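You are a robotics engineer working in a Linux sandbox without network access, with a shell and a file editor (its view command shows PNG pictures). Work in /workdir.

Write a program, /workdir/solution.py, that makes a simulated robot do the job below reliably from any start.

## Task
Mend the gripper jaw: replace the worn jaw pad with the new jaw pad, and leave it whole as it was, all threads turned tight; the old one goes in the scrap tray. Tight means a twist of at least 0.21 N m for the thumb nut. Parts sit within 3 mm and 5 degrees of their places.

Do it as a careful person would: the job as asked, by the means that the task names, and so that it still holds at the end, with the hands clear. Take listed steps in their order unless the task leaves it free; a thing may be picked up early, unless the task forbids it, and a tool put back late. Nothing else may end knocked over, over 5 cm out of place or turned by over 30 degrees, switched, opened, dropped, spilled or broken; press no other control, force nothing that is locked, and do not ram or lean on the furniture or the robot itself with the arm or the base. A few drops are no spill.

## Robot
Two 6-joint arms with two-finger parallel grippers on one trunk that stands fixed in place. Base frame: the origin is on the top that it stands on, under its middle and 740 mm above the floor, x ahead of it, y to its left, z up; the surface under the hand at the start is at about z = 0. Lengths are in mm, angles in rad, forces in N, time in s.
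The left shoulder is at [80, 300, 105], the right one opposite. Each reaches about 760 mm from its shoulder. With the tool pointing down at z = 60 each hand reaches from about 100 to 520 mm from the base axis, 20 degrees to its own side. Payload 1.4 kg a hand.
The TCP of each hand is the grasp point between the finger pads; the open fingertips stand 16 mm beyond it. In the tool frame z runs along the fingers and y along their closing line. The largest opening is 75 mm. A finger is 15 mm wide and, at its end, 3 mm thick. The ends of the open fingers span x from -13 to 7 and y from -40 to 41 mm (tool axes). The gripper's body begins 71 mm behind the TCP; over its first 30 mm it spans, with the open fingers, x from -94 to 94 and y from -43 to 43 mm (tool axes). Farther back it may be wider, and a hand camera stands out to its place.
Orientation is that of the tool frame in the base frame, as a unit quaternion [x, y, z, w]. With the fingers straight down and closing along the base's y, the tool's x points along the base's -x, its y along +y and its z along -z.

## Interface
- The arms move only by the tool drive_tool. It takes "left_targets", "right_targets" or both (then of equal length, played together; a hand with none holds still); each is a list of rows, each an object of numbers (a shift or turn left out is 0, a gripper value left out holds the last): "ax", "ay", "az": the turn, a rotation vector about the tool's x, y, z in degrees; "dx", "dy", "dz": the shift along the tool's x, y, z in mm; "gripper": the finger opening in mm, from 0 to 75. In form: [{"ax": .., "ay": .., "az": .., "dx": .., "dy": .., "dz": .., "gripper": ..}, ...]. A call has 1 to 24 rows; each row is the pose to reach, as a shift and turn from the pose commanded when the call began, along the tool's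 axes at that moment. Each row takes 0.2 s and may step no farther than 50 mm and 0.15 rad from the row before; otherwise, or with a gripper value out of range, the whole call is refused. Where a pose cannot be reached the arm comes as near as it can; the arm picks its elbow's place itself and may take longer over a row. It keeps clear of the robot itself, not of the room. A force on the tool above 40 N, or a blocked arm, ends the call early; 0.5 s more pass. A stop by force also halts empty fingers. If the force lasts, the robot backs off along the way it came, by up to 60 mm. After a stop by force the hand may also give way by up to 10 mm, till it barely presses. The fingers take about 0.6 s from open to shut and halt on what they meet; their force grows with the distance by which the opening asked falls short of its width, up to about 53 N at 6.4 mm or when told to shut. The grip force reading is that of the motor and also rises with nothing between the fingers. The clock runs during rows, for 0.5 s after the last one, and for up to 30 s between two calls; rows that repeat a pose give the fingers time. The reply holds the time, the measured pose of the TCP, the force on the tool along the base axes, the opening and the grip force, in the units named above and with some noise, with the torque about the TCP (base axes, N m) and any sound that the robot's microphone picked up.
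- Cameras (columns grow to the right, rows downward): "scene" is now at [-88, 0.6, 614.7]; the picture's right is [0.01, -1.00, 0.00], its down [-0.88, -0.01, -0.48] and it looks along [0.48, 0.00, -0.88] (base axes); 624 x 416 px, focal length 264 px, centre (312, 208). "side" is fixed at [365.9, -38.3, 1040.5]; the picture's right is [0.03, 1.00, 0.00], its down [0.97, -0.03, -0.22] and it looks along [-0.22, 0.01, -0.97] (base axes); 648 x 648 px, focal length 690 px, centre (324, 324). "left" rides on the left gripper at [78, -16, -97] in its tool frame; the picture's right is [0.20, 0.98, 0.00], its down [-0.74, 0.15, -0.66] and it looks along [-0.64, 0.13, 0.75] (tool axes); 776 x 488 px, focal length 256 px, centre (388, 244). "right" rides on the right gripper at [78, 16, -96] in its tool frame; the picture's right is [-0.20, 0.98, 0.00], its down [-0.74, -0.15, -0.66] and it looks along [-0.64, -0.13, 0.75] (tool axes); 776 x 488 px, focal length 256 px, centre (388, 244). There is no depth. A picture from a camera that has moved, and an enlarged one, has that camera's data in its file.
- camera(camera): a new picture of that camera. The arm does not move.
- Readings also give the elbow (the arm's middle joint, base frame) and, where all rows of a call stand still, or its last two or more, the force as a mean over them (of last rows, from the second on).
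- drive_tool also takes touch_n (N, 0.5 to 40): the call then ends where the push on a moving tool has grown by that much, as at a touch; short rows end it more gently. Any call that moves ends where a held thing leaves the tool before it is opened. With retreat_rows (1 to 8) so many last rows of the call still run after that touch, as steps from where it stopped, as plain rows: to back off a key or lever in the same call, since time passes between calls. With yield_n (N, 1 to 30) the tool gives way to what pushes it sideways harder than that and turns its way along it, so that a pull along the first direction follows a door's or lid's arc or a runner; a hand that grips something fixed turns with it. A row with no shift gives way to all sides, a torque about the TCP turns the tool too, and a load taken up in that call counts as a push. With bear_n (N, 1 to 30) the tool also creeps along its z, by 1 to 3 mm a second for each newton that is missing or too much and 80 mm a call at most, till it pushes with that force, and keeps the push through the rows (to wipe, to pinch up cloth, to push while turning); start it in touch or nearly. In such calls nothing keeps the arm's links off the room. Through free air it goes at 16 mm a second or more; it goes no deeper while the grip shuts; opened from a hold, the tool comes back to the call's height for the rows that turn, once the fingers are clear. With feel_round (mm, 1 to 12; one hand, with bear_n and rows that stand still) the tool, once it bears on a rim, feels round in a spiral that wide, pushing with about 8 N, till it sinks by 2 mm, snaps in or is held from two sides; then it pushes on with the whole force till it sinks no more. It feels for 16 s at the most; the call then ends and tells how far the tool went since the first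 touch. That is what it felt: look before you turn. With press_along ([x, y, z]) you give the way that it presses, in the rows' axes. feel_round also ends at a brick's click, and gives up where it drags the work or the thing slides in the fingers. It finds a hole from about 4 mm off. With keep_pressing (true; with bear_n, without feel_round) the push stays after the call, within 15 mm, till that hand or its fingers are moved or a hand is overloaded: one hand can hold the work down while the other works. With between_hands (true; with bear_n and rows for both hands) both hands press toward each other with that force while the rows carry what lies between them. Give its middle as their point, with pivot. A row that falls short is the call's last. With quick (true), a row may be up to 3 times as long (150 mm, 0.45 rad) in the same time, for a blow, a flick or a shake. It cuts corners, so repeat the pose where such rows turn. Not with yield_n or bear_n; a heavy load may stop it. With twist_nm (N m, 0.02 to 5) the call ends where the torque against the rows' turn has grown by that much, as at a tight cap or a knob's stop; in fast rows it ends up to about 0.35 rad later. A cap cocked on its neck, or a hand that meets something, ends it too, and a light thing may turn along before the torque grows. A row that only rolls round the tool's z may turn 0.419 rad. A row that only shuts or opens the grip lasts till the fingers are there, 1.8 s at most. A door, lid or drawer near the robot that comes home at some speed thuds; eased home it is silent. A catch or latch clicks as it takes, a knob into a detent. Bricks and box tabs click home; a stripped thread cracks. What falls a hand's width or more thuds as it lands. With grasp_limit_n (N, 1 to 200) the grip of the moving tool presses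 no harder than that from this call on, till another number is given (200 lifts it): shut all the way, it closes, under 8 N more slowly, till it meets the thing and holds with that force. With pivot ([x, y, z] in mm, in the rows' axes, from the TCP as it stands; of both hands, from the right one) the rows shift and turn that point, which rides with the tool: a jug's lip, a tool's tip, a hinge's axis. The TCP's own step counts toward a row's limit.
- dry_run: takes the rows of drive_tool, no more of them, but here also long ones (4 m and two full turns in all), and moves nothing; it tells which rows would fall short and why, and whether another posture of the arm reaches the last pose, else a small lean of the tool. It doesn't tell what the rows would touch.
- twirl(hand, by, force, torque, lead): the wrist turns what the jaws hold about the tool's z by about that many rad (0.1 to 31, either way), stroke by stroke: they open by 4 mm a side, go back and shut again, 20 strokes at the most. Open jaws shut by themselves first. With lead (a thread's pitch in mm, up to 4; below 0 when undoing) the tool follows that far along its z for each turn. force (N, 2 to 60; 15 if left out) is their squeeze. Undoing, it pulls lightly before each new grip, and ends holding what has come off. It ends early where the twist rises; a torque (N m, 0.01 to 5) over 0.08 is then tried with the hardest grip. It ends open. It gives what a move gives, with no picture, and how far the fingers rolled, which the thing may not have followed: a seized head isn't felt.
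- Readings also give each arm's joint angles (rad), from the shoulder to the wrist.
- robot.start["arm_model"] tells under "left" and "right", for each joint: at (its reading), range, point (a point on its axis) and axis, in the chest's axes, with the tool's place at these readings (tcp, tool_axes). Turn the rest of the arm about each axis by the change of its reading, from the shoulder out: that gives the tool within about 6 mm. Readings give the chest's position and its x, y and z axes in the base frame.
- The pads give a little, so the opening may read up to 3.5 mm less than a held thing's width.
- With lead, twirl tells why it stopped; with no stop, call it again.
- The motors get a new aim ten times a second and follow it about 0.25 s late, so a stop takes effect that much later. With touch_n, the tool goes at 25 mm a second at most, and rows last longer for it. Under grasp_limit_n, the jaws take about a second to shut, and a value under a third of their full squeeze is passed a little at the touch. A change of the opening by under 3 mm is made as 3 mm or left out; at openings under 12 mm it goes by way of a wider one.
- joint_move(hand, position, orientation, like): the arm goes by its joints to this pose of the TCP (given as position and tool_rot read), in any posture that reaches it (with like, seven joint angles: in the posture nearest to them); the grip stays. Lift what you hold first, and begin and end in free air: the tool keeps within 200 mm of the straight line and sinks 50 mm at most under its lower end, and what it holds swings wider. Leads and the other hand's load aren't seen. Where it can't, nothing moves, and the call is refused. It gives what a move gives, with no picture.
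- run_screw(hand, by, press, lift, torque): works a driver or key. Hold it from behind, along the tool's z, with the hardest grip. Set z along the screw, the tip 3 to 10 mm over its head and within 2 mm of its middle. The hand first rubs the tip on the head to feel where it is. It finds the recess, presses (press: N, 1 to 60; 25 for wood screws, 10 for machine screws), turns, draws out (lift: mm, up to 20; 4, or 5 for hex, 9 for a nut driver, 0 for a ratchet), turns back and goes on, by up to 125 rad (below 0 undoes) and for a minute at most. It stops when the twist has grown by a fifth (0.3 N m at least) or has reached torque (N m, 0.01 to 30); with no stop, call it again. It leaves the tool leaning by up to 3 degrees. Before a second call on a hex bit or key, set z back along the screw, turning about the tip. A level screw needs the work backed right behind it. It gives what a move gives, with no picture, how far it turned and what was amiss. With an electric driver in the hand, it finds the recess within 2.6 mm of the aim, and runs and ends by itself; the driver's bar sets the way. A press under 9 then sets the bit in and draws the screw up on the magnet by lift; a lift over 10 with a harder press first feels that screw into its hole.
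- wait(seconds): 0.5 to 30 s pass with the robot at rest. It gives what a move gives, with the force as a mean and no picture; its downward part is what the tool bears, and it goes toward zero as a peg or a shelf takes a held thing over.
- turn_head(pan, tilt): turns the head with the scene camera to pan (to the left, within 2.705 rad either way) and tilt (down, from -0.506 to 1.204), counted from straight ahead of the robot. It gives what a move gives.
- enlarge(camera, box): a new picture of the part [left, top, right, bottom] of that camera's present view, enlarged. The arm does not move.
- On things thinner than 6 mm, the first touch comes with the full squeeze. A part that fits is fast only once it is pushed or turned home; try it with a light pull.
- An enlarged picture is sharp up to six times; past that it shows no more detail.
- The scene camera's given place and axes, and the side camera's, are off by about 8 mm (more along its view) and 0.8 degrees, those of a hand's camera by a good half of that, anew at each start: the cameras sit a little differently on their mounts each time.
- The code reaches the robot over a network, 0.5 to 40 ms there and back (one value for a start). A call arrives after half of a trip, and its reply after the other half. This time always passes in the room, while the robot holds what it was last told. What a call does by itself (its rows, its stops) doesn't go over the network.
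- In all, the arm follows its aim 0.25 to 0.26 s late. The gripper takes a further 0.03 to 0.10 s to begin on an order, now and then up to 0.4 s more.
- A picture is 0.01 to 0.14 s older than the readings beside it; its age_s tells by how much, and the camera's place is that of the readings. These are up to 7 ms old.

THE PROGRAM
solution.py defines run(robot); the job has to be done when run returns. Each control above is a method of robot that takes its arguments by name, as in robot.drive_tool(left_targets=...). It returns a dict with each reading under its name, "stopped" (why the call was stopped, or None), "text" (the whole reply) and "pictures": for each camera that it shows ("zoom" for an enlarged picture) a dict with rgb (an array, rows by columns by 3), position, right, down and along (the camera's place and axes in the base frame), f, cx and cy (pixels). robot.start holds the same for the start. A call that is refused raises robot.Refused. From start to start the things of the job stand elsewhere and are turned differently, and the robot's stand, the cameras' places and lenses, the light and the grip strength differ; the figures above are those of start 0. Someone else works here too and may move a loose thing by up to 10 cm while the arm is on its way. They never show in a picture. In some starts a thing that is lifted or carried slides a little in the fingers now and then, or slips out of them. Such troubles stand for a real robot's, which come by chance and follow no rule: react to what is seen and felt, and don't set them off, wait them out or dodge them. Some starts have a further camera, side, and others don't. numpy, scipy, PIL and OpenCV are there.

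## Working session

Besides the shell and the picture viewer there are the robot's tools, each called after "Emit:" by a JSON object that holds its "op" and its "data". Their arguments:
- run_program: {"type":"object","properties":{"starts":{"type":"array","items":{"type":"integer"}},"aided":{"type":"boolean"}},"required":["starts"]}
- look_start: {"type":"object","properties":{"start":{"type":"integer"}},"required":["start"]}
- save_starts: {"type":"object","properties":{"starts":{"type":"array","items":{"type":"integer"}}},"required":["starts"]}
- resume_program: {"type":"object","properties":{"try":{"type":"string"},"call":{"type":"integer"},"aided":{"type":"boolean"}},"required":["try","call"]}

Start 0 reads:
t: 0.0
left_position: [397.8, 296.1, 112.6]
left_tool_rot: [0.0, 1.0, -0.004, -0.009]
left_force: [-0.1, 0.0, -0.3]
left_moment: [-0.03, 0.02, -0.01]
left_gripper_width: 75.0
left_finger_force: 0.0
left_joint angles: [0.007, 0.447, 0.0, 1.328, 1.384, 1.564, 0.005]
left_elbow: [194.0, 299.1, 343.0]
right_position: [398.3, -296.8, 119.2]
right_tool_rot: [0.0, 1.0, 0.003, -0.017]
right_force: [0.6, 0.5, 0.1]
right_moment: [0.01, 0.02, -0.03]
right_gripper_width: 75.0
right_finger_force: 0.0
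right_joint angles: [0.007, 0.466, 0.0, 1.278, 1.431, 1.566, 0.005]
right_elbow: [197.9, -299.1, 341.0]
chest position: [-0.1, 0.0, 104.9]
chest axes: [[1.0, 0.0, 0.0], [0.0, 1.0, 0.0], [0.0, 0.0, 1.0]]
head pan, tilt: [0.009, 1.07]
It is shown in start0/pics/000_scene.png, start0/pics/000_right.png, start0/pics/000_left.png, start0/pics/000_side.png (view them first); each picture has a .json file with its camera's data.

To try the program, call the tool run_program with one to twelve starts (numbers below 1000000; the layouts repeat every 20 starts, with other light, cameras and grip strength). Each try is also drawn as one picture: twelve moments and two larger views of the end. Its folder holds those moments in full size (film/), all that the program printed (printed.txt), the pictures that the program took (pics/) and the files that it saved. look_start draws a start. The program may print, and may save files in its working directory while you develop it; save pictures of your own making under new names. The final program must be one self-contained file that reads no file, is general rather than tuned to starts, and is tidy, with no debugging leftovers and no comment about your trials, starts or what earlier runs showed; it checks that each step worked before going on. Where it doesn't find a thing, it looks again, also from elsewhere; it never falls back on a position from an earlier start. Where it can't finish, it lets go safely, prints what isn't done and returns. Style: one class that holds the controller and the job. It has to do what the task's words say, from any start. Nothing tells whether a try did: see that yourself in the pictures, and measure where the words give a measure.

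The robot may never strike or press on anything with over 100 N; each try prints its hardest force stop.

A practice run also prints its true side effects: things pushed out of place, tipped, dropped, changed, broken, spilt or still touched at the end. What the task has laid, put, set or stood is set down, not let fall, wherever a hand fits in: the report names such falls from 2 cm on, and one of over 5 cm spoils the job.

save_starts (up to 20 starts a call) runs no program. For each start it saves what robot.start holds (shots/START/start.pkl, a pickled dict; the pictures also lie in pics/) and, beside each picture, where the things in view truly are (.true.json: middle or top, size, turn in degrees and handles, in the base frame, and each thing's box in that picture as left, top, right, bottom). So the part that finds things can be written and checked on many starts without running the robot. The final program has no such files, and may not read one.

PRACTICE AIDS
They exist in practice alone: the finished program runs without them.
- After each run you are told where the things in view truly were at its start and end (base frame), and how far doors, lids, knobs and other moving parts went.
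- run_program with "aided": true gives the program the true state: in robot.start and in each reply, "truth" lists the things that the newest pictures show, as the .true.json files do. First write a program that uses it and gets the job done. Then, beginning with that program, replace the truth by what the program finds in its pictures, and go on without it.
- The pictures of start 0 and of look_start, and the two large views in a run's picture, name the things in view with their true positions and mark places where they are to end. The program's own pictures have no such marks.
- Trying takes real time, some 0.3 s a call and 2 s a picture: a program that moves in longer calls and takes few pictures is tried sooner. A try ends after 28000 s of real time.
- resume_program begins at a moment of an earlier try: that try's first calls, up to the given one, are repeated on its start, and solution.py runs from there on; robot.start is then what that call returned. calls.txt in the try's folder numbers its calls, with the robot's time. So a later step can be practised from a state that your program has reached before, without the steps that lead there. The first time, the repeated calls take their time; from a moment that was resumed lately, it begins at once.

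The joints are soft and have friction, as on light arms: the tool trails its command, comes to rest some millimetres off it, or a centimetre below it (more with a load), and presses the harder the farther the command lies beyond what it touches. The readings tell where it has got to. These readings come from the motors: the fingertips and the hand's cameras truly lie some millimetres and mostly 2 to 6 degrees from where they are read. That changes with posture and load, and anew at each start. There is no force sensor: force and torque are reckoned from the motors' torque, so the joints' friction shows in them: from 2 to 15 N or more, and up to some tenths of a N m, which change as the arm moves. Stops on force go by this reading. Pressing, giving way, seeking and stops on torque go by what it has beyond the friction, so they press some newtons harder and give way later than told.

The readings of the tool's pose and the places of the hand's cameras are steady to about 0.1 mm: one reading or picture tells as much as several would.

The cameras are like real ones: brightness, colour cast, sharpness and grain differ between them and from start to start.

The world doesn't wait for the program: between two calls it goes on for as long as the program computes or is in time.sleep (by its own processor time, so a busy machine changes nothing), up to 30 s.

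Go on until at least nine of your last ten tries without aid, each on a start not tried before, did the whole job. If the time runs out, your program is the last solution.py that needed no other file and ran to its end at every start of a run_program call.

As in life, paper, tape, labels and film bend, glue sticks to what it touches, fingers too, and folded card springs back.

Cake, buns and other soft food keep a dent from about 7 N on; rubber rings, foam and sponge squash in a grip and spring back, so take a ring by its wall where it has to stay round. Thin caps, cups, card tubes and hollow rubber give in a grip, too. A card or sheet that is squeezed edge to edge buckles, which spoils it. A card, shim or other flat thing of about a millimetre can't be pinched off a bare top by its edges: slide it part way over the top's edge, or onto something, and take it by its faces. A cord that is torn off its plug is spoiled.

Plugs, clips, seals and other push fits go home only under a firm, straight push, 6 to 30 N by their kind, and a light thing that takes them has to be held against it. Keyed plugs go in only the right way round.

```bash
cd /workdir; ls -laR . | head -50; for f in start0/pics/*.json; do echo $f; cat $f; echo; done; nproc; free -g; python3 -V
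```

```text
.:
total 16
drwxr-xr-x  4 agent agent 4096 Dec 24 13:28 .
drwxr-xr-x 22 root  root  4096 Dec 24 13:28 ..
drwxr-xr-x  2 agent agent 4096 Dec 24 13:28 pics
drwxr-xr-x  3 agent agent 4096 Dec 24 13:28 start0

./pics:
total 8
drwxr-xr-x 2 agent agent 4096 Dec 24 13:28 .
drwxr-xr-x 4 agent agent 4096 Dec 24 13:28 ..

./start0:
total 12
drwxr-xr-x 3 agent agent 4096 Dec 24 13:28 .
drwxr-xr-x 4 agent agent 4096 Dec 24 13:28 ..
drwxr-xr-x 2 agent agent 4096 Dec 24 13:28 pics

./start0/pics:
total 1880
drwxr-xr-x 2 agent agent   4096 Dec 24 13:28 .
drwxr-xr-x 3 agent agent   4096 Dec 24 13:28 ..
-rw-r--r-- 1 agent agent    196 Jan  1  1970 000_left.json
-rw-r--r-- 1 agent agent 543137 Jan  1  1970 000_left.png
-rw-r--r-- 1 agent agent    197 Jan  1  1970 000_right.json
-rw-r--r-- 1 agent agent 497703 Jan  1  1970 000_right.png
-rw-r--r-- 1 agent agent    189 Jan  1  1970 000_scene.json
-rw-r--r-- 1 agent agent 355718 Jan  1  1970 000_scene.png
-rw-r--r-- 1 agent agent    194 Jan  1  1970 000_side.json
-rw-r--r-- 1 agent agent 497087 Jan  1  1970 000_side.png
start0/pics/000_left.json
{"position": [321.7, 280.9, 210.1], "right": [-0.2026, 0.9792, -0.0023], "down": [0.7506, 0.1568, 0.6419], "along": [0.6289, 0.1284, -0.7668], "f": 256.1, "cx": 388.0, "cy": 244.0, "age_s": 0.018}
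start0/pics/000_right.json
{"position": [323.8, -280.4, 217.6], "right": [0.2022, 0.9793, -0.0006], "down": [0.7603, -0.1567, 0.6304], "along": [0.6173, -0.128, -0.7762], "f": 256.1, "cx": 388.0, "cy": 244.0, "age_s": 0.034}
start0/pics/000_scene.json
{"position": [-88.0, 0.6, 614.7], "right": [0.0094, -1.0, 0.0], "down": [-0.8769, -0.0082, -0.4806], "along": [0.4805, 0.0045, -0.877], "f": 263.7, "cx": 312.0, "cy": 208.0, "age_s": 0.047}
start0/pics/000_side.json
{"position": [365.9, -38.3, 1040.5], "right": [0.0279, 0.9996, 0.0], "down": [0.974, -0.0272, -0.2249], "along": [-0.2248, 0.0063, -0.9744], "f": 689.7, "cx": 324.0, "cy": 324.0, "age_s": 0.073}
2
               total        used        free      shared  buff/cache   available
Mem:               3           0           3           0           0           3
Swap:              0           0           0
Python 3.13.15
```

View /workdir/start0/pics/000_scene.png

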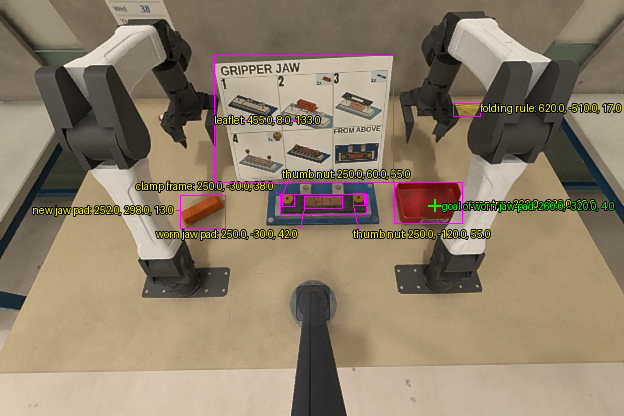

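View /workdir/start0/pics/000_right.png

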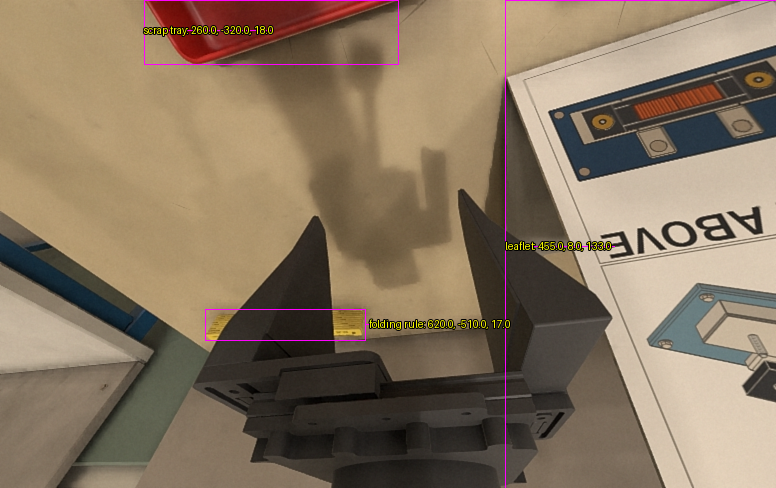

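View /workdir/start0/pics/000_left.png

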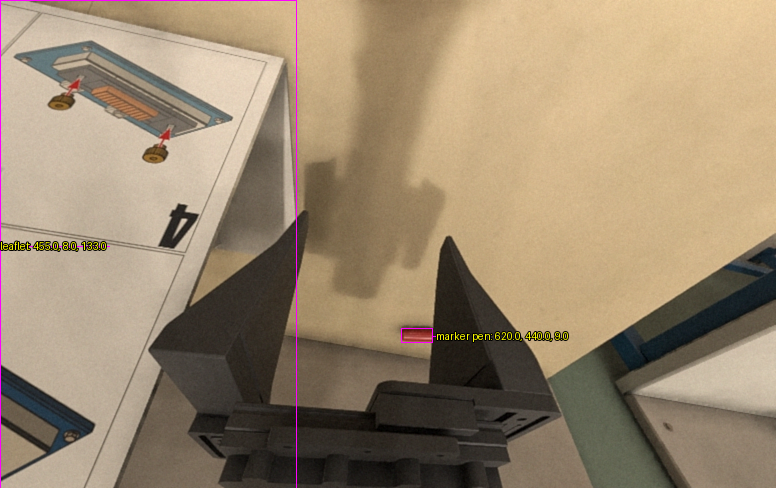

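View /workdir/start0/pics/000_side.png

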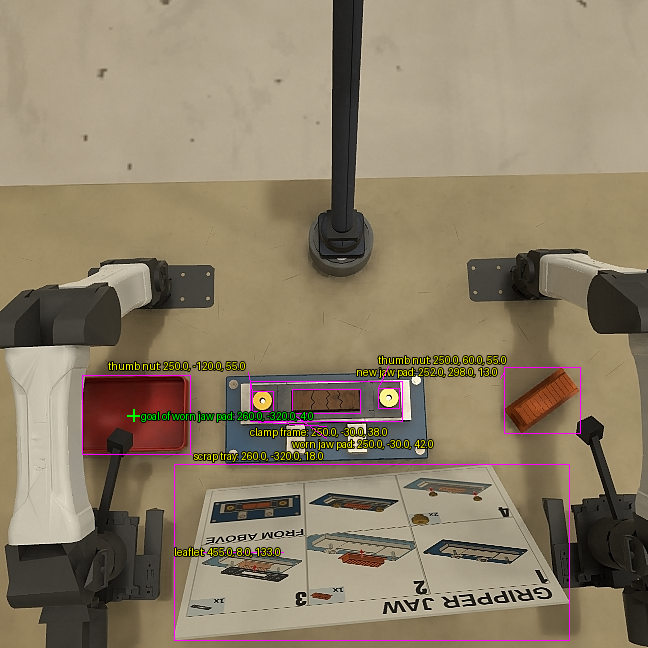

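Emit:
{"op": "save_starts", "data": {"starts": [0,1,2,3,4,5,6,7,8,9,10,11,12,13,14,15,16,17,18,19]}}

```text
shots/0: start.pkl, pics/000_scene.true.json, pics/000_right.true.json, pics/000_left.true.json, pics/000_side.true.json
shots/1: start.pkl, pics/000_scene.true.json, pics/000_right.true.json, pics/000_left.true.json, pics/000_side.true.json
shots/2: start.pkl, pics/000_scene.true.json, pics/000_right.true.json, pics/000_left.true.json, pics/000_side.true.json
shots/3: start.pkl, pics/000_scene.true.json, pics/000_right.true.json, pics/000_left.true.json, pics/000_side.true.json
shots/4: start.pkl, pics/000_scene.true.json, pics/000_right.true.json, pics/000_left.true.json, pics/000_side.true.json
shots/5: start.pkl, pics/000_scene.true.json, pics/000_right.true.json, pics/000_left.true.json, pics/000_side.true.json
shots/6: start.pkl, pics/000_scene.true.json, pics/000_right.true.json, pics/000_left.true.json, pics/000_side.true.json
shots/7: start.pkl, pics/000_scene.true.json, pics/000_right.true.json, pics/000_left.true.json, pics/000_side.true.json
shots/8: start.pkl, pics/000_scene.true.json, pics/000_right.true.json, pics/000_left.true.json, pics/000_side.true.json
shots/9: start.pkl, pics/000_scene.true.json, pics/000_right.true.json, pics/000_left.true.json, pics/000_side.true.json
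shots/10: start.pkl, pics/000_scene.true.json, pics/000_right.true.json, pics/000_left.true.json, pics/000_side.true.json
shots/11: start.pkl, pics/000_scene.true.json, pics/000_right.true.json, pics/000_left.true.json, pics/000_side.true.json
shots/12: start.pkl, pics/000_scene.true.json, pics/000_right.true.json, pics/000_left.true.json, pics/000_side.true.json
shots/13: start.pkl, pics/000_scene.true.json, pics/000_right.true.json, pics/000_left.true.json, pics/000_side.true.json
shots/14: start.pkl, pics/000_scene.true.json, pics/000_right.true.json, pics/000_left.true.json, pics/000_side.true.json
shots/15: start.pkl, pics/000_scene.true.json, pics/000_right.true.json, pics/000_left.true.json, pics/000_side.true.json
shots/16: start.pkl, pics/000_scene.true.json, pics/000_right.true.json, pics/000_left.true.json, pics/000_side.true.json
shots/17: start.pkl, pics/000_scene.true.json, pics/000_right.true.json, pics/000_left.true.json, pics/000_side.true.json
shots/18: start.pkl, pics/000_scene.true.json, pics/000_right.true.json, pics/000_left.true.json, pics/000_side.true.json
shots/19: start.pkl, pics/000_scene.true.json, pics/000_right.true.json, pics/000_left.true.json, pics/000_side.true.json
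```

```bash
cd /workdir; ls -R shots/0; cat shots/0/pics/000_scene.true.json; echo; python3 -c "
import pickle
s=pickle.load(open('shots/0/start.pkl','rb'))
for k,v in s.items():
    if k=='pictures':
        for c,p in v.items(): print(c,{a:(b.shape if hasattr(b,'shape') and b.ndim>1 else b) for a,b in p.items()})
    else: print(k,repr(v))
"; pip list 2>/dev/null
```

```text
shots/0:
pics
start.pkl

shots/0/pics:
000_left.json
000_left.png
000_left.true.json
000_right.json
000_right.png
000_right.true.json
000_scene.json
000_scene.png
000_scene.true.json
000_side.json
000_side.png
000_side.true.json
{"time_s": 0.0, "things": [{"name": "new jaw pad", "centre": [252.0, 298.0, 13.0], "size": [112.0, 44.0, 26.0], "yaw": -57.0, "tilt": 0, "foot_top_z": [0.0, 26.0], "box": [180, 195, 225, 228]}, {"name": "clamp frame", "centre": [250.0, -30.0, 38.0], "size": [220.0, 52.0, 10.0], "yaw": -90.0, "tilt": 0, "foot_top_z": [33.0, 43.0], "box": [280, 194, 366, 214]}, {"name": "thumb nut", "centre": [250.0, 60.0, 55.0], "size": [28.0, 28.0, 24.0], "yaw": -90.0, "tilt": 0, "foot_top_z": [43.0, 67.0], "box": [282, 194, 294, 206]}, {"name": "thumb nut", "centre": [250.0, -120.0, 55.0], "size": [28.0, 28.0, 24.0], "yaw": -90.0, "tilt": 0, "foot_top_z": [43.0, 67.0], "box": [353, 193, 364, 205]}, {"name": "worn jaw pad", "centre": [250.0, -30.0, 42.0], "size": [112.0, 44.0, 26.0], "yaw": -90.0, "tilt": 0, "foot_top_z": [29.0, 55.0], "box": [304, 196, 342, 208]}, {"name": "jaw scrap", "top": [260.0, -320.0, 4.0], "size": [164.0, 104.0], "yaw": -90.0}, {"name": "scrap tray", "centre": [260.0, -320.0, 18.0], "size": [170.0, 110.0, 35.0], "yaw": -90.0, "tilt": 0, "foot_top_z": [0.0, 35.0], "box": [394, 182, 462, 223]}, {"name": "marker pen", "centre": [620.0, 440.0, 9.0], "size": [135.0, 20.0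, 18.0], "yaw": -75.0, "tilt": 0, "foot_top_z": [0.0, 18.0]}, {"name": "leaflet", "centre": [455.0, 8.0, 133.0], "size": [420.0, 193.0, 265.0], "yaw": -86.0, "tilt": 0, "foot_top_z": [0.0, 265.0], "box": [214, 55, 393, 182]}, {"name": "folding rule", "centre": [620.0, -510.0, 17.0], "size": [235.0, 17.0, 34.0], "yaw": -97.0, "tilt": 0, "foot_top_z": [0.0, 34.0], "box": [453, 103, 480, 116]}]}
stopped None
text 't: 0.0\nleft_position: [397.8, 296.1, 112.6]\nleft_tool_rot: [0.0, 1.0, -0.004, -0.009]\nleft_force: [-0.1, 0.0, -0.3]\nleft_moment: [-0.03, 0.02, -0.01]\nleft_gripper_width: 75.0\nleft_finger_force: 0.0\nleft_joint angles: [0.007, 0.447, 0.0, 1.328, 1.384, 1.564, 0.005]\nleft_elbow: [194.0, 299.1, 343.0]\nright_position: [398.3, -296.8, 119.2]\nright_tool_rot: [0.0, 1.0, 0.003, -0.017]\nright_force: [0.6, 0.5, 0.1]\nright_moment: [0.01, 0.02, -0.03]\nright_gripper_width: 75.0\nright_finger_force: 0.0\nright_joint angles: [0.007, 0.466, 0.0, 1.278, 1.431, 1.566, 0.005]\nright_elbow: [197.9, -299.1, 341.0]\nchest position: [-0.1, 0.0, 104.9]\nchest axes: [[1.0, 0.0, 0.0], [0.0, 1.0, 0.0], [0.0, 0.0, 1.0]]\nhead pan, tilt: [0.009, 1.07]'
t 0.0
left_position [397.8, 296.1, 112.6]
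left_tool_rot [0.0, 1.0, -0.004, -0.009]
left_force [-0.1, 0.0, -0.3]
left_moment [-0.03, 0.02, -0.01]
left_gripper_width 75.0
left_finger_force 0.0
left_joint angles [0.007, 0.447, 0.0, 1.328, 1.384, 1.564, 0.005]
left_elbow [194.0, 299.1, 343.0]
right_position [398.3, -296.8, 119.2]
right_tool_rot [0.0, 1.0, 0.003, -0.017]
right_force [0.6, 0.5, 0.1]
right_moment [0.01, 0.02, -0.03]
right_gripper_width 75.0
right_finger_force 0.0
right_joint angles [0.007, 0.466, 0.0, 1.278, 1.431, 1.566, 0.005]
right_elbow [197.9, -299.1, 341.0]
chest position [-0.1, 0.0, 104.9]
chest axes [[1.0, 0.0, 0.0], [0.0, 1.0, 0.0], [0.0, 0.0, 1.0]]
head pan, tilt [0.009, 1.07]
scene {'position': array([-8.800e+01,  6.000e-01,  6.147e+02]), 'right': array([ 0.0094, -1.    ,  0.    ]), 'down': array([-0.8769, -0.0082, -0.4806]), 'along': array([ 0.4805,  0.0045, -0.877 ]), 'f': 263.7, 'cx': 312.0, 'cy': 208.0, 'age_s': 0.047, 'rgb': (416, 624, 3)}
right {'position': array([ 323.8, -280.4,  217.6]), 'right': array([ 2.022e-01,  9.793e-01, -6.000e-04]), 'down': array([ 0.7603, -0.1567,  0.6304]), 'along': array([ 0.6173, -0.128 , -0.7762]), 'f': 256.1, 'cx': 388.0, 'cy': 244.0, 'age_s': 0.034, 'rgb': (488, 776, 3)}
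left {'position': array([321.7, 280.9, 210.1]), 'right': array([-0.2026,  0.9792, -0.0023]), 'down': array([0.7506, 0.1568, 0.6419]), 'along': array([ 0.6289,  0.1284, -0.7668]), 'f': 256.1, 'cx': 388.0, 'cy': 244.0, 'age_s': 0.018, 'rgb': (488, 776, 3)}
side {'position': array([ 365.9,  -38.3, 1040.5]), 'right': array([0.0279, 0.9996, 0.    ]), 'down': array([ 0.974 , -0.0272, -0.2249]), 'along': array([-0.2248,  0.0063, -0.9744]), 'f': 689.7, 'cx': 324.0, 'cy': 324.0, 'age_s': 0.073, 'rgb': (648, 648, 3)}
arm_model {'left': {'at': [0.00663, 0.44698, 0.0, 1.32837, 1.38422, 1.56382, 0.00576], 'range': [[-2.58309, 3.01942], [-1.53589, 2.05949], [0.0, 0.0], [0.03491, 3.05433], [-1.53589, 1.53589], [0.03491, 3.10669], [-2.05949, 2.05949]], 'point': [[60.0, 300.0, -40.9], [80.0, 299.8, 0.0], [80.0, 299.8, 0.0], [194.1, 299.1, 238.1], [446.2, 297.4, 247.1], [484.3, 297.2, 172.4], [444.2, 297.2, 137.8]], 'axis': [[0.0, 0.0, -1.0], [0.0067, 1.0, 0.0], [0.0, 0.0, 0.0], [0.0067, 1.0, 0.0], [0.0067, 1.0, 0.0], [0.9998, -0.0067, -0.0179], [0.018, 0.0069, 0.9998]], 'slides': [False, False, False, False, False, False, False], 'tcp': [397.9, 296.3, 7.6], 'tool_axes': [[-0.9998, 0.0008, 0.018], [0.0007, 1.0, -0.0069], [-0.018, -0.0069, -0.9998]]}, 'right': {'at': [0.00628, 0.46513, 0.0, 1.27758, 1.43152, 1.56539, 0.00576], 'range': [[-2.58309, 3.01942], [-1.53589, 2.05949], [0.0, 0.0], [0.03491, 3.05433], [-1.53589, 1.53589], [0.03491, 3.10669], [-2.05949, 2.05949]], 'point': [[60.0, -300.0, -40.9], [80.0, -299.8, 0.0], [80.0, -299.8, 0.0], [198.4, -299.1, 236.0], [450.1, -297.5, 253.2], [487.1, -297.3, 177.9], [446.5, -297.3, 143.9]], 'axis': [[0.0, 0.0, 1.0], [-0.0064, 1.0, 0.0], [0.0, 0.0, 0.0], [-0.0064, 1.0, 0.0], [-0.0064, 1.0, 0.0], [-0.9994, -0.0064, 0.0328], [-0.0329, 0.0053,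 -0.9994]], 'slides': [False, False, False, False, False, False, False], 'tcp': [398.2, -296.7, 14.4], 'tool_axes': [[-0.9995, -0.0005, 0.0328], [-0.0003, 1.0, 0.0053], [-0.0329, 0.0053, -0.9994]]}}
```

```bash
cd /workdir; cat > tools_list.py <<'E'
import json,pickle,glob
for i in range(20):
    s=pickle.load(open(f'shots/{i}/start.pkl','rb'))
    th={}
    for c in s['pictures']:
        for t in json.load(open(f'shots/{i}/pics/000_{c}.true.json'))['things']:
            th[(t['name'],tuple(t.get('centre',t.get('top'))))]=t
    print('---',i,list(s['pictures']),s['left_position'],s['right_position'],s['chest position'],s['head pan, tilt'], s['pictures']['scene']['position'], s['pictures']['scene']['f'], s['pictures']['left']['f'])
    for k,t in th.items():
        print('   ',t['name'],t.get('centre',t.get('top')),t['size'],t['yaw'])
E
python3 tools_list.py
python3 -c "
from PIL import Image
import pickle
ims=[Image.fromarray(pickle.load(open(f'shots/{i}/start.pkl','rb'))['pictures']['scene']['rgb']) for i in range(20)]
for k in range(2):
    W=Image.new('RGB',(624*3,416*4))
    for j in range(10):
        W.paste(ims[k*10+j],((j%3)*624,(j//3)*416))
    W.save(f'/tmp/scenes{k}.png')
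"
```

```text
--- 0 ['scene', 'right', 'left', 'side'] [397.8, 296.1, 112.6] [398.3, -296.8, 119.2] [-0.1, 0.0, 104.9] [0.009, 1.07] [-8.800e+01  6.000e-01  6.147e+02] 263.7 256.1
    new jaw pad [252.0, 298.0, 13.0] [112.0, 44.0, 26.0] -57.0
    clamp frame [250.0, -30.0, 38.0] [220.0, 52.0, 10.0] -90.0
    thumb nut [250.0, 60.0, 55.0] [28.0, 28.0, 24.0] -90.0
    thumb nut [250.0, -120.0, 55.0] [28.0, 28.0, 24.0] -90.0
    worn jaw pad [250.0, -30.0, 42.0] [112.0, 44.0, 26.0] -90.0
    jaw scrap [260.0, -320.0, 4.0] [164.0, 104.0] -90.0
    scrap tray [260.0, -320.0, 18.0] [170.0, 110.0, 35.0] -90.0
    marker pen [620.0, 440.0, 9.0] [135.0, 20.0, 18.0] -75.0
    leaflet [455.0, 8.0, 133.0] [420.0, 193.0, 265.0] -86.0
    folding rule [620.0, -510.0, 17.0] [235.0, 17.0, 34.0] -97.0
--- 1 ['scene', 'right', 'left', 'side'] [396.9, 296.3, 112.3] [398.4, -296.7, 119.1] [-0.0, 0.1, 104.9] [-0.066, 0.949] [-81.4  -5.2 626.9] 305.5 256.1
    new jaw pad [254.0, 235.0, 13.0] [112.0, 44.0, 26.0] -159.0
    clamp frame [300.0, 20.0, 38.0] [220.0, 52.0, 10.0] -90.0
    thumb nut [300.0, 110.0, 55.0] [28.0, 28.0, 24.0] -90.0
    thumb nut [300.0, -70.0, 55.0] [28.0, 28.0, 24.0] -90.0
    worn jaw pad [300.0, 20.0, 42.0] [112.0, 44.0, 26.0] -90.0
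    jaw scrap [310.0, -270.0, 4.0] [164.0, 104.0] -90.0
    scrap tray [310.0, -270.0, 18.0] [170.0, 110.0, 35.0] -90.0
    leaflet [547.0, 66.0, 133.0] [420.0, 193.0, 265.0] -94.0
    folding rule [670.0, -460.0, 17.0] [235.0, 17.0, 34.0] -97.0
    marker pen [670.0, 490.0, 9.0] [135.0, 20.0, 18.0] -75.0
--- 2 ['scene', 'right', 'left', 'side'] [399.4, 295.9, 101.7] [395.4, -297.1, 125.5] [0.1, 0.1, 105.1] [-0.091, 1.066] [-89.8  -6.4 618.1] 292.5 256.1
    new jaw pad [259.0, 240.0, 13.0] [112.0, 44.0, 26.0] 96.0
    clamp frame [250.0, -30.0, 38.0] [220.0, 52.0, 10.0] -90.0
    thumb nut [250.0, 60.0, 55.0] [28.0, 28.0, 24.0] -90.0
    thumb nut [250.0, -120.0, 55.0] [28.0, 28.0, 24.0] -90.0
    worn jaw pad [250.0, -30.0, 42.0] [112.0, 44.0, 26.0] -90.0
    jaw scrap [260.0, -320.0, 4.0] [164.0, 104.0] -90.0
    scrap tray [260.0, -320.0, 18.0] [170.0, 110.0, 35.0] -90.0
    leaflet [571.0, -144.0, 133.0] [420.0, 193.0, 265.0] -84.0
    marker pen [620.0, 440.0, 9.0] [135.0, 20.0, 18.0] -75.0
    folding rule [620.0, -510.0, 17.0] [235.0, 17.0, 34.0] -97.0
--- 3 ['scene', 'right', 'left', 'side'] [397.9, 295.8, 114.8] [395.6, -296.2, 122.0] [-0.1, -0.1, 105.3] [-0.056, 1.07] [-89.9  -3.9 617.8] 259.5 256.1
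    new jaw pad [318.0, 277.0, 13.0] [112.0, 44.0, 26.0] -13.0
    clamp frame [250.0, -30.0, 38.0] [220.0, 52.0, 10.0] -90.0
    thumb nut [250.0, 60.0, 55.0] [28.0, 28.0, 24.0] -90.0
    thumb nut [250.0, -120.0, 55.0] [28.0, 28.0, 24.0] -90.0
    worn jaw pad [250.0, -30.0, 42.0] [112.0, 44.0, 26.0] -90.0
    jaw scrap [260.0, -320.0, 4.0] [164.0, 104.0] -90.0
    scrap tray [260.0, -320.0, 18.0] [170.0, 110.0, 35.0] -90.0
    marker pen [620.0, 440.0, 9.0] [135.0, 20.0, 18.0] -75.0
    leaflet [572.0, -55.0, 133.0] [420.0, 193.0, 265.0] -84.0
    folding rule [620.0, -510.0, 17.0] [235.0, 17.0, 34.0] -97.0
--- 4 ['scene', 'right', 'left', 'side'] [397.7, 296.3, 119.6] [396.0, -296.5, 126.3] [0.1, 0.1, 105.1] [0.112, 1.108] [-93.1   7.5 615.3] 319.9 256.1
    new jaw pad [265.0, 325.0, 13.0] [112.0, 44.0, 26.0] 172.0
    clamp frame [300.0, 20.0, 38.0] [220.0, 52.0, 10.0] -90.0
    thumb nut [300.0, 110.0, 55.0] [28.0, 28.0, 24.0] -90.0
    thumb nut [300.0, -70.0, 55.0] [28.0, 28.0, 24.0] -90.0
    worn jaw pad [300.0, 20.0, 42.0] [112.0, 44.0, 26.0] -90.0
    jaw scrap [310.0, -270.0, 4.0] [164.0, 104.0] -90.0
    scrap tray [310.0, -270.0, 18.0] [170.0, 110.0, 35.0] -90.0
    leaflet [536.0, -52.0, 133.0] [420.0, 193.0, 265.0] -82.0
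    folding rule [670.0, -460.0, 17.0] [235.0, 17.0, 34.0] -97.0
    marker pen [670.0, 490.0, 9.0] [135.0, 20.0, 18.0] -75.0
--- 5 ['scene', 'right', 'left', 'side'] [308.8, 296.4, 118.6] [398.6, -296.5, 122.3] [-0.1, 0.0, 104.7] [-0.019, 1.107] [-92.7  -1.3 615.3] 243.8 256.1
    new jaw pad [72.0, 165.0, 13.0] [112.0, 44.0, 26.0] -160.0
    clamp frame [250.0, 70.0, 38.0] [220.0, 52.0, 10.0] -90.0
    thumb nut [250.0, 160.0, 55.0] [28.0, 28.0, 24.0] -90.0
    thumb nut [250.0, -20.0, 55.0] [28.0, 28.0, 24.0] -90.0
    worn jaw pad [250.0, 70.0, 42.0] [112.0, 44.0, 26.0] -90.0
    jaw scrap [260.0, -220.0, 4.0] [164.0, 104.0] -90.0
    scrap tray [260.0, -220.0, 18.0] [170.0, 110.0, 35.0] -90.0
    leaflet [468.0, 127.0, 133.0] [420.0, 193.0, 265.0] -77.0
    folding rule [620.0, -410.0, 17.0] [235.0, 17.0, 34.0] -97.0
    marker pen [620.0, 540.0, 9.0] [135.0, 20.0, 18.0] -75.0
--- 6 ['scene', 'right', 'left', 'side'] [397.7, 296.3, 130.0] [396.8, -297.1, 126.6] [-0.1, -0.2, 105.2] [-0.105, 0.972] [-83.1  -8.1 625.2] 300.9 256.1
    new jaw pad [192.0, 176.0, 13.0] [112.0, 44.0, 26.0] -81.0
    clamp frame [300.0, -80.0, 38.0] [220.0, 52.0, 10.0] -90.0
    thumb nut [300.0, 10.0, 55.0] [28.0, 28.0, 24.0] -90.0
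    thumb nut [300.0, -170.0, 55.0] [28.0, 28.0, 24.0] -90.0
    worn jaw pad [300.0, -80.0, 42.0] [112.0, 44.0, 26.0] -90.0
    jaw scrap [310.0, -370.0, 4.0] [164.0, 104.0] -90.0
    scrap tray [310.0, -370.0, 18.0] [170.0, 110.0, 35.0] -90.0
    marker pen [670.0, 390.0, 9.0] [135.0, 20.0, 18.0] -75.0
    leaflet [620.0, -35.0, 133.0] [420.0, 193.0, 265.0] -85.0
    folding rule [670.0, -560.0, 17.0] [235.0, 17.0, 34.0] -97.0
--- 7 ['scene', 'right', 'left', 'side'] [395.2, 296.0, 137.1] [398.8, -296.2, 117.3] [-0.2, 0.0, 105.0] [0.216, 1.134] [-96.4  14.  613.5] 271.6 256.1
    new jaw pad [212.0, 393.0, 13.0] [112.0, 44.0, 26.0] -170.0
    clamp frame [200.0, 70.0, 38.0] [220.0, 52.0, 10.0] -90.0
    thumb nut [200.0, 160.0, 55.0] [28.0, 28.0, 24.0] -90.0
    thumb nut [200.0, -20.0, 55.0] [28.0, 28.0, 24.0] -90.0
    worn jaw pad [200.0, 70.0, 42.0] [112.0, 44.0, 26.0] -90.0
    jaw scrap [210.0, -220.0, 4.0] [164.0, 104.0] -90.0
    leaflet [505.0, 121.0, 133.0] [420.0, 193.0, 265.0] -82.0
    folding rule [570.0, -410.0, 17.0] [235.0, 17.0, 34.0] -97.0
    scrap tray [210.0, -220.0, 18.0] [170.0, 110.0, 35.0] -90.0
    marker pen [570.0, 540.0, 9.0] [135.0, 20.0, 18.0] -75.0
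--- 8 ['scene', 'right', 'left', 'side'] [398.7, 296.2, 112.5] [398.6, -296.9, 118.8] [-0.0, 0.2, 104.9] [-0.192, 1.124] [-95.2 -12.6 614.3] 259.3 256.1
    new jaw pad [234.0, 214.0, 13.0] [112.0, 44.0, 26.0] -3.0
    clamp frame [250.0, -80.0, 38.0] [220.0, 52.0, 10.0] -90.0
    thumb nut [250.0, 10.0, 55.0] [28.0, 28.0, 24.0] -90.0
    thumb nut [250.0, -170.0, 55.0] [28.0, 28.0, 24.0] -90.0
    worn jaw pad [250.0, -80.0, 42.0] [112.0, 44.0, 26.0] -90.0
    jaw scrap [260.0, -370.0, 4.0] [164.0, 104.0] -90.0
    scrap tray [260.0, -370.0, 18.0] [170.0, 110.0, 35.0] -90.0
    marker pen [620.0, 390.0, 9.0] [135.0, 20.0, 18.0] -75.0
    leaflet [565.0, -57.0, 133.0] [420.0, 193.0, 265.0] -79.0
    folding rule [620.0, -560.0, 17.0] [235.0, 17.0, 34.0] -97.0
--- 9 ['scene', 'right', 'left', 'side'] [397.9, 296.2, 103.7] [400.4, -296.6, 117.2] [0.2, -0.2, 104.9] [0.384, 0.929] [-85.7  30.1 628.5] 278.9 256.1
    new jaw pad [189.0, 351.0, 13.0] [112.0, 44.0, 26.0] 102.0
    clamp frame [300.0, 120.0, 38.0] [220.0, 52.0, 10.0] -90.0
    thumb nut [300.0, 210.0, 55.0] [28.0, 28.0, 24.0] -90.0
    thumb nut [300.0, 30.0, 55.0] [28.0, 28.0, 24.0] -90.0
    worn jaw pad [300.0, 120.0, 42.0] [112.0, 44.0, 26.0] -90.0
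    jaw scrap [310.0, -170.0, 4.0] [164.0, 104.0] -90.0
    scrap tray [310.0, -170.0, 18.0] [170.0, 110.0, 35.0] -90.0
    leaflet [588.0, 84.0, 133.0] [420.0, 193.0, 265.0] -105.0
    folding rule [670.0, -360.0, 17.0] [235.0, 17.0, 34.0] -97.0
    marker pen [670.0, 590.0, 9.0] [135.0, 20.0, 18.0] -75.0
--- 10 ['scene', 'right', 'left', 'side'] [398.0, 296.4, 148.4] [398.7, -296.8, 118.8] [-0.1, -0.0, 104.8] [0.126, 0.946] [-81.6   9.8 627.2] 251.2 256.1
    new jaw pad [270.0, 237.0, 13.0] [112.0, 44.0, 26.0] 124.0
    clamp frame [250.0, -30.0, 38.0] [220.0, 52.0, 10.0] -90.0
    thumb nut [250.0, 60.0, 55.0] [28.0, 28.0, 24.0] -90.0
    thumb nut [250.0, -120.0, 55.0] [28.0, 28.0, 24.0] -90.0
    worn jaw pad [250.0, -30.0, 42.0] [112.0, 44.0, 26.0] -90.0
    jaw scrap [260.0, -320.0, 4.0] [164.0, 104.0] -90.0
    scrap tray [260.0, -320.0, 18.0] [170.0, 110.0, 35.0] -90.0
    leaflet [504.0, 96.0, 133.0] [420.0, 193.0, 265.0] -86.0
    marker pen [620.0, 440.0, 9.0] [135.0, 20.0, 18.0] -75.0
    folding rule [620.0, -510.0, 17.0] [235.0, 17.0, 34.0] -97.0
--- 11 ['scene', 'right', 'left', 'side'] [396.9, 296.7, 118.7] [306.6, -296.7, 125.0] [-0.1, -0.1, 105.0] [-0.34, 1.194] [-103.2  -20.1  609.8] 288.8 256.1
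    new jaw pad [168.0, 210.0, 13.0] [112.0, 44.0, 26.0] 59.0
    clamp frame [200.0, -80.0, 38.0] [220.0, 52.0, 10.0] -90.0
    thumb nut [200.0, 10.0, 55.0] [28.0, 28.0, 24.0] -90.0
    thumb nut [200.0, -170.0, 55.0] [28.0, 28.0, 24.0] -90.0
    worn jaw pad [200.0, -80.0, 42.0] [112.0, 44.0, 26.0] -90.0
    jaw scrap [210.0, -370.0, 4.0] [164.0, 104.0] -90.0
    scrap tray [210.0, -370.0, 18.0] [170.0, 110.0, 35.0] -90.0
    marker pen [570.0, 390.0, 9.0] [135.0, 20.0, 18.0] -75.0
    leaflet [496.0, -71.0, 133.0] [420.0, 193.0, 265.0] -109.0
    folding rule [570.0, -560.0, 17.0] [235.0, 17.0, 34.0] -97.0
--- 12 ['scene', 'right', 'left', 'side'] [398.4, 296.9, 112.8] [399.1, -296.6, 119.0] [-0.1, -0.0, 105.2] [-0.29, 1.117] [-96.3 -19.  614.6] 267.6 256.1
    new jaw pad [194.0, 197.0, 13.0] [112.0, 44.0, 26.0] -89.0
    clamp frame [300.0, 20.0, 38.0] [220.0, 52.0, 10.0] -90.0
    thumb nut [300.0, 110.0, 55.0] [28.0, 28.0, 24.0] -90.0
    thumb nut [300.0, -70.0, 55.0] [28.0, 28.0, 24.0] -90.0
    worn jaw pad [300.0, 20.0, 42.0] [112.0, 44.0, 26.0] -90.0
    jaw scrap [310.0, -270.0, 4.0] [164.0, 104.0] -90.0
    scrap tray [310.0, -270.0, 18.0] [170.0, 110.0, 35.0] -90.0
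    folding rule [670.0, -460.0, 17.0] [235.0, 17.0, 34.0] -97.0
    leaflet [583.0, 2.0, 133.0] [420.0, 193.0, 265.0] -105.0
    marker pen [670.0, 490.0, 9.0] [135.0, 20.0, 18.0] -75.0
--- 13 ['scene', 'right', 'left', 'side'] [398.9, 297.7, 103.7] [398.5, -296.5, 119.2] [-0.1, 0.2, 105.1] [-0.463, 1.194] [-106.2  -26.8  609.7] 235.8 256.1
    new jaw pad [135.0, 64.0, 13.0] [112.0, 44.0, 26.0] 10.0
    clamp frame [300.0, -80.0, 38.0] [220.0, 52.0, 10.0] -90.0
    thumb nut [300.0, 10.0, 55.0] [28.0, 28.0, 24.0] -90.0
    thumb nut [300.0, -170.0, 55.0] [28.0, 28.0, 24.0] -90.0
    worn jaw pad [300.0, -80.0, 42.0] [112.0, 44.0, 26.0] -90.0
    jaw scrap [310.0, -370.0, 4.0] [164.0, 104.0] -90.0
    scrap tray [310.0, -370.0, 18.0] [170.0, 110.0, 35.0] -90.0
    leaflet [580.0, -153.0, 133.0] [420.0, 193.0, 265.0] -97.0
    marker pen [670.0, 390.0, 9.0] [135.0, 20.0, 18.0] -75.0
    folding rule [670.0, -560.0, 17.0] [235.0, 17.0, 34.0] -97.0
--- 14 ['scene', 'right', 'left', 'side'] [391.8, 295.8, 111.4] [400.8, -295.8, 116.7] [0.1, 0.2, 104.9] [0.307, 0.885] [-80.9  25.1 632. ] 233.1 256.1
    new jaw pad [201.0, 337.0, 13.0] [112.0, 44.0, 26.0] -56.0
    clamp frame [300.0, 20.0, 38.0] [220.0, 52.0, 10.0] -90.0
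    thumb nut [300.0, 110.0, 55.0] [28.0, 28.0, 24.0] -90.0
    thumb nut [300.0, -70.0, 55.0] [28.0, 28.0, 24.0] -90.0
    worn jaw pad [300.0, 20.0, 42.0] [112.0, 44.0, 26.0] -90.0
    jaw scrap [310.0, -270.0, 4.0] [164.0, 104.0] -90.0
    scrap tray [310.0, -270.0, 18.0] [170.0, 110.0, 35.0] -90.0
    leaflet [543.0, -81.0, 133.0] [420.0, 193.0, 265.0] -94.0
    folding rule [670.0, -460.0, 17.0] [235.0, 17.0, 34.0] -97.0
    marker pen [670.0, 490.0, 9.0] [135.0, 20.0, 18.0] -75.0
--- 15 ['scene', 'right', 'left', 'side'] [388.3, 220.2, 124.2] [398.5, -296.7, 117.9] [-0.1, -0.1, 104.8] [0.056, 0.972] [-82.9   4.3 625.1] 252.9 256.1
    new jaw pad [263.0, 395.0, 13.0] [112.0, 44.0, 26.0] 54.0
    clamp frame [250.0, 70.0, 38.0] [220.0, 52.0, 10.0] -90.0
    thumb nut [250.0, 160.0, 55.0] [28.0, 28.0, 24.0] -90.0
    thumb nut [250.0, -20.0, 55.0] [28.0, 28.0, 24.0] -90.0
    worn jaw pad [250.0, 70.0, 42.0] [112.0, 44.0, 26.0] -90.0
    jaw scrap [260.0, -220.0, 4.0] [164.0, 104.0] -90.0
    leaflet [540.0, 177.0, 133.0] [420.0, 193.0, 265.0] -73.0
    scrap tray [260.0, -220.0, 18.0] [170.0, 110.0, 35.0] -90.0
    folding rule [620.0, -410.0, 17.0] [235.0, 17.0, 34.0] -97.0
    marker pen [620.0, 540.0, 9.0] [135.0, 20.0, 18.0] -75.0
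--- 16 ['scene', 'right', 'left', 'side'] [398.7, 295.9, 112.0] [399.3, -296.5, 118.9] [-0.1, 0.1, 104.9] [-0.187, 1.054] [-89.9 -13.3 619. ] 262.7 256.1
    new jaw pad [271.0, 207.0, 13.0] [112.0, 44.0, 26.0] -23.0
    clamp frame [300.0, -80.0, 38.0] [220.0, 52.0, 10.0] -90.0
    thumb nut [300.0, 10.0, 55.0] [28.0, 28.0, 24.0] -90.0
    thumb nut [300.0, -170.0, 55.0] [28.0, 28.0, 24.0] -90.0
    worn jaw pad [300.0, -80.0, 42.0] [112.0, 44.0, 26.0] -90.0
    jaw scrap [310.0, -370.0, 4.0] [164.0, 104.0] -90.0
    scrap tray [310.0, -370.0, 18.0] [170.0, 110.0, 35.0] -90.0
    leaflet [549.0, 40.0, 133.0] [420.0, 193.0, 265.0] -100.0
    marker pen [670.0, 390.0, 9.0] [135.0, 20.0, 18.0] -75.0
    folding rule [670.0, -560.0, 17.0] [235.0, 17.0, 34.0] -97.0
--- 17 ['scene', 'right', 'left', 'side'] [397.5, 296.8, 112.2] [399.3, -296.5, 119.1] [-0.1, -0.0, 105.0] [-0.073, 1.086] [-91.3  -5.  616.7] 287.8 256.1
    new jaw pad [229.0, 283.0, 13.0] [112.0, 44.0, 26.0] -53.0
    clamp frame [300.0, 20.0, 38.0] [220.0, 52.0, 10.0] -90.0
    thumb nut [300.0, 110.0, 55.0] [28.0, 28.0, 24.0] -90.0
    thumb nut [300.0, -70.0, 55.0] [28.0, 28.0, 24.0] -90.0
    worn jaw pad [300.0, 20.0, 42.0] [112.0, 44.0, 26.0] -90.0
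    jaw scrap [310.0, -270.0, 4.0] [164.0, 104.0] -90.0
    scrap tray [310.0, -270.0, 18.0] [170.0, 110.0, 35.0] -90.0
    leaflet [511.0, 10.0, 133.0] [420.0, 193.0, 265.0] -94.0
    folding rule [670.0, -460.0, 17.0] [235.0, 17.0, 34.0] -97.0
    marker pen [670.0, 490.0, 9.0] [135.0, 20.0, 18.0] -75.0
--- 18 ['scene', 'right', 'left', 'side'] [397.5, 296.5, 126.5] [396.0, -296.7, 125.9] [0.1, -0.0, 105.0] [-0.126, 0.901] [-78.6 -10.2 630.8] 319.7 256.1
    new jaw pad [276.0, 300.0, 13.0] [112.0, 44.0, 26.0] -38.0
    clamp frame [250.0, -30.0, 38.0] [220.0, 52.0, 10.0] -90.0
    thumb nut [250.0, 60.0, 55.0] [28.0, 28.0, 24.0] -90.0
    thumb nut [250.0, -120.0, 55.0] [28.0, 28.0, 24.0] -90.0
    worn jaw pad [250.0, -30.0, 42.0] [112.0, 44.0, 26.0] -90.0
    jaw scrap [260.0, -320.0, 4.0] [164.0, 104.0] -90.0
    scrap tray [260.0, -320.0, 18.0] [170.0, 110.0, 35.0] -90.0
    marker pen [620.0, 440.0, 9.0] [135.0, 20.0, 18.0] -75.0
    leaflet [579.0, 46.0, 133.0] [420.0, 193.0, 265.0] -91.0
    folding rule [620.0, -510.0, 17.0] [235.0, 17.0, 34.0] -97.0
--- 19 ['scene', 'right', 'left', 'side'] [396.5, 296.8, 124.7] [307.2, -297.1, 125.1] [0.1, -0.1, 104.8] [-0.023, 1.096] [-91.9  -1.6 616. ] 239.6 256.1
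    new jaw pad [248.0, 248.0, 13.0] [112.0, 44.0, 26.0] 133.0
    clamp frame [250.0, -30.0, 38.0] [220.0, 52.0, 10.0] -90.0
    thumb nut [250.0, 60.0, 55.0] [28.0, 28.0, 24.0] -90.0
    thumb nut [250.0, -120.0, 55.0] [28.0, 28.0, 24.0] -90.0
    worn jaw pad [250.0, -30.0, 42.0] [112.0, 44.0, 26.0] -90.0
    jaw scrap [260.0, -320.0, 4.0] [164.0, 104.0] -90.0
    scrap tray [260.0, -320.0, 18.0] [170.0, 110.0, 35.0] -90.0
    marker pen [620.0, 440.0, 9.0] [135.0, 20.0, 18.0] -75.0
    leaflet [457.0, -24.0, 133.0] [420.0, 193.0, 265.0] -93.0
    folding rule [620.0, -510.0, 17.0] [235.0, 17.0, 34.0] -97.0
```

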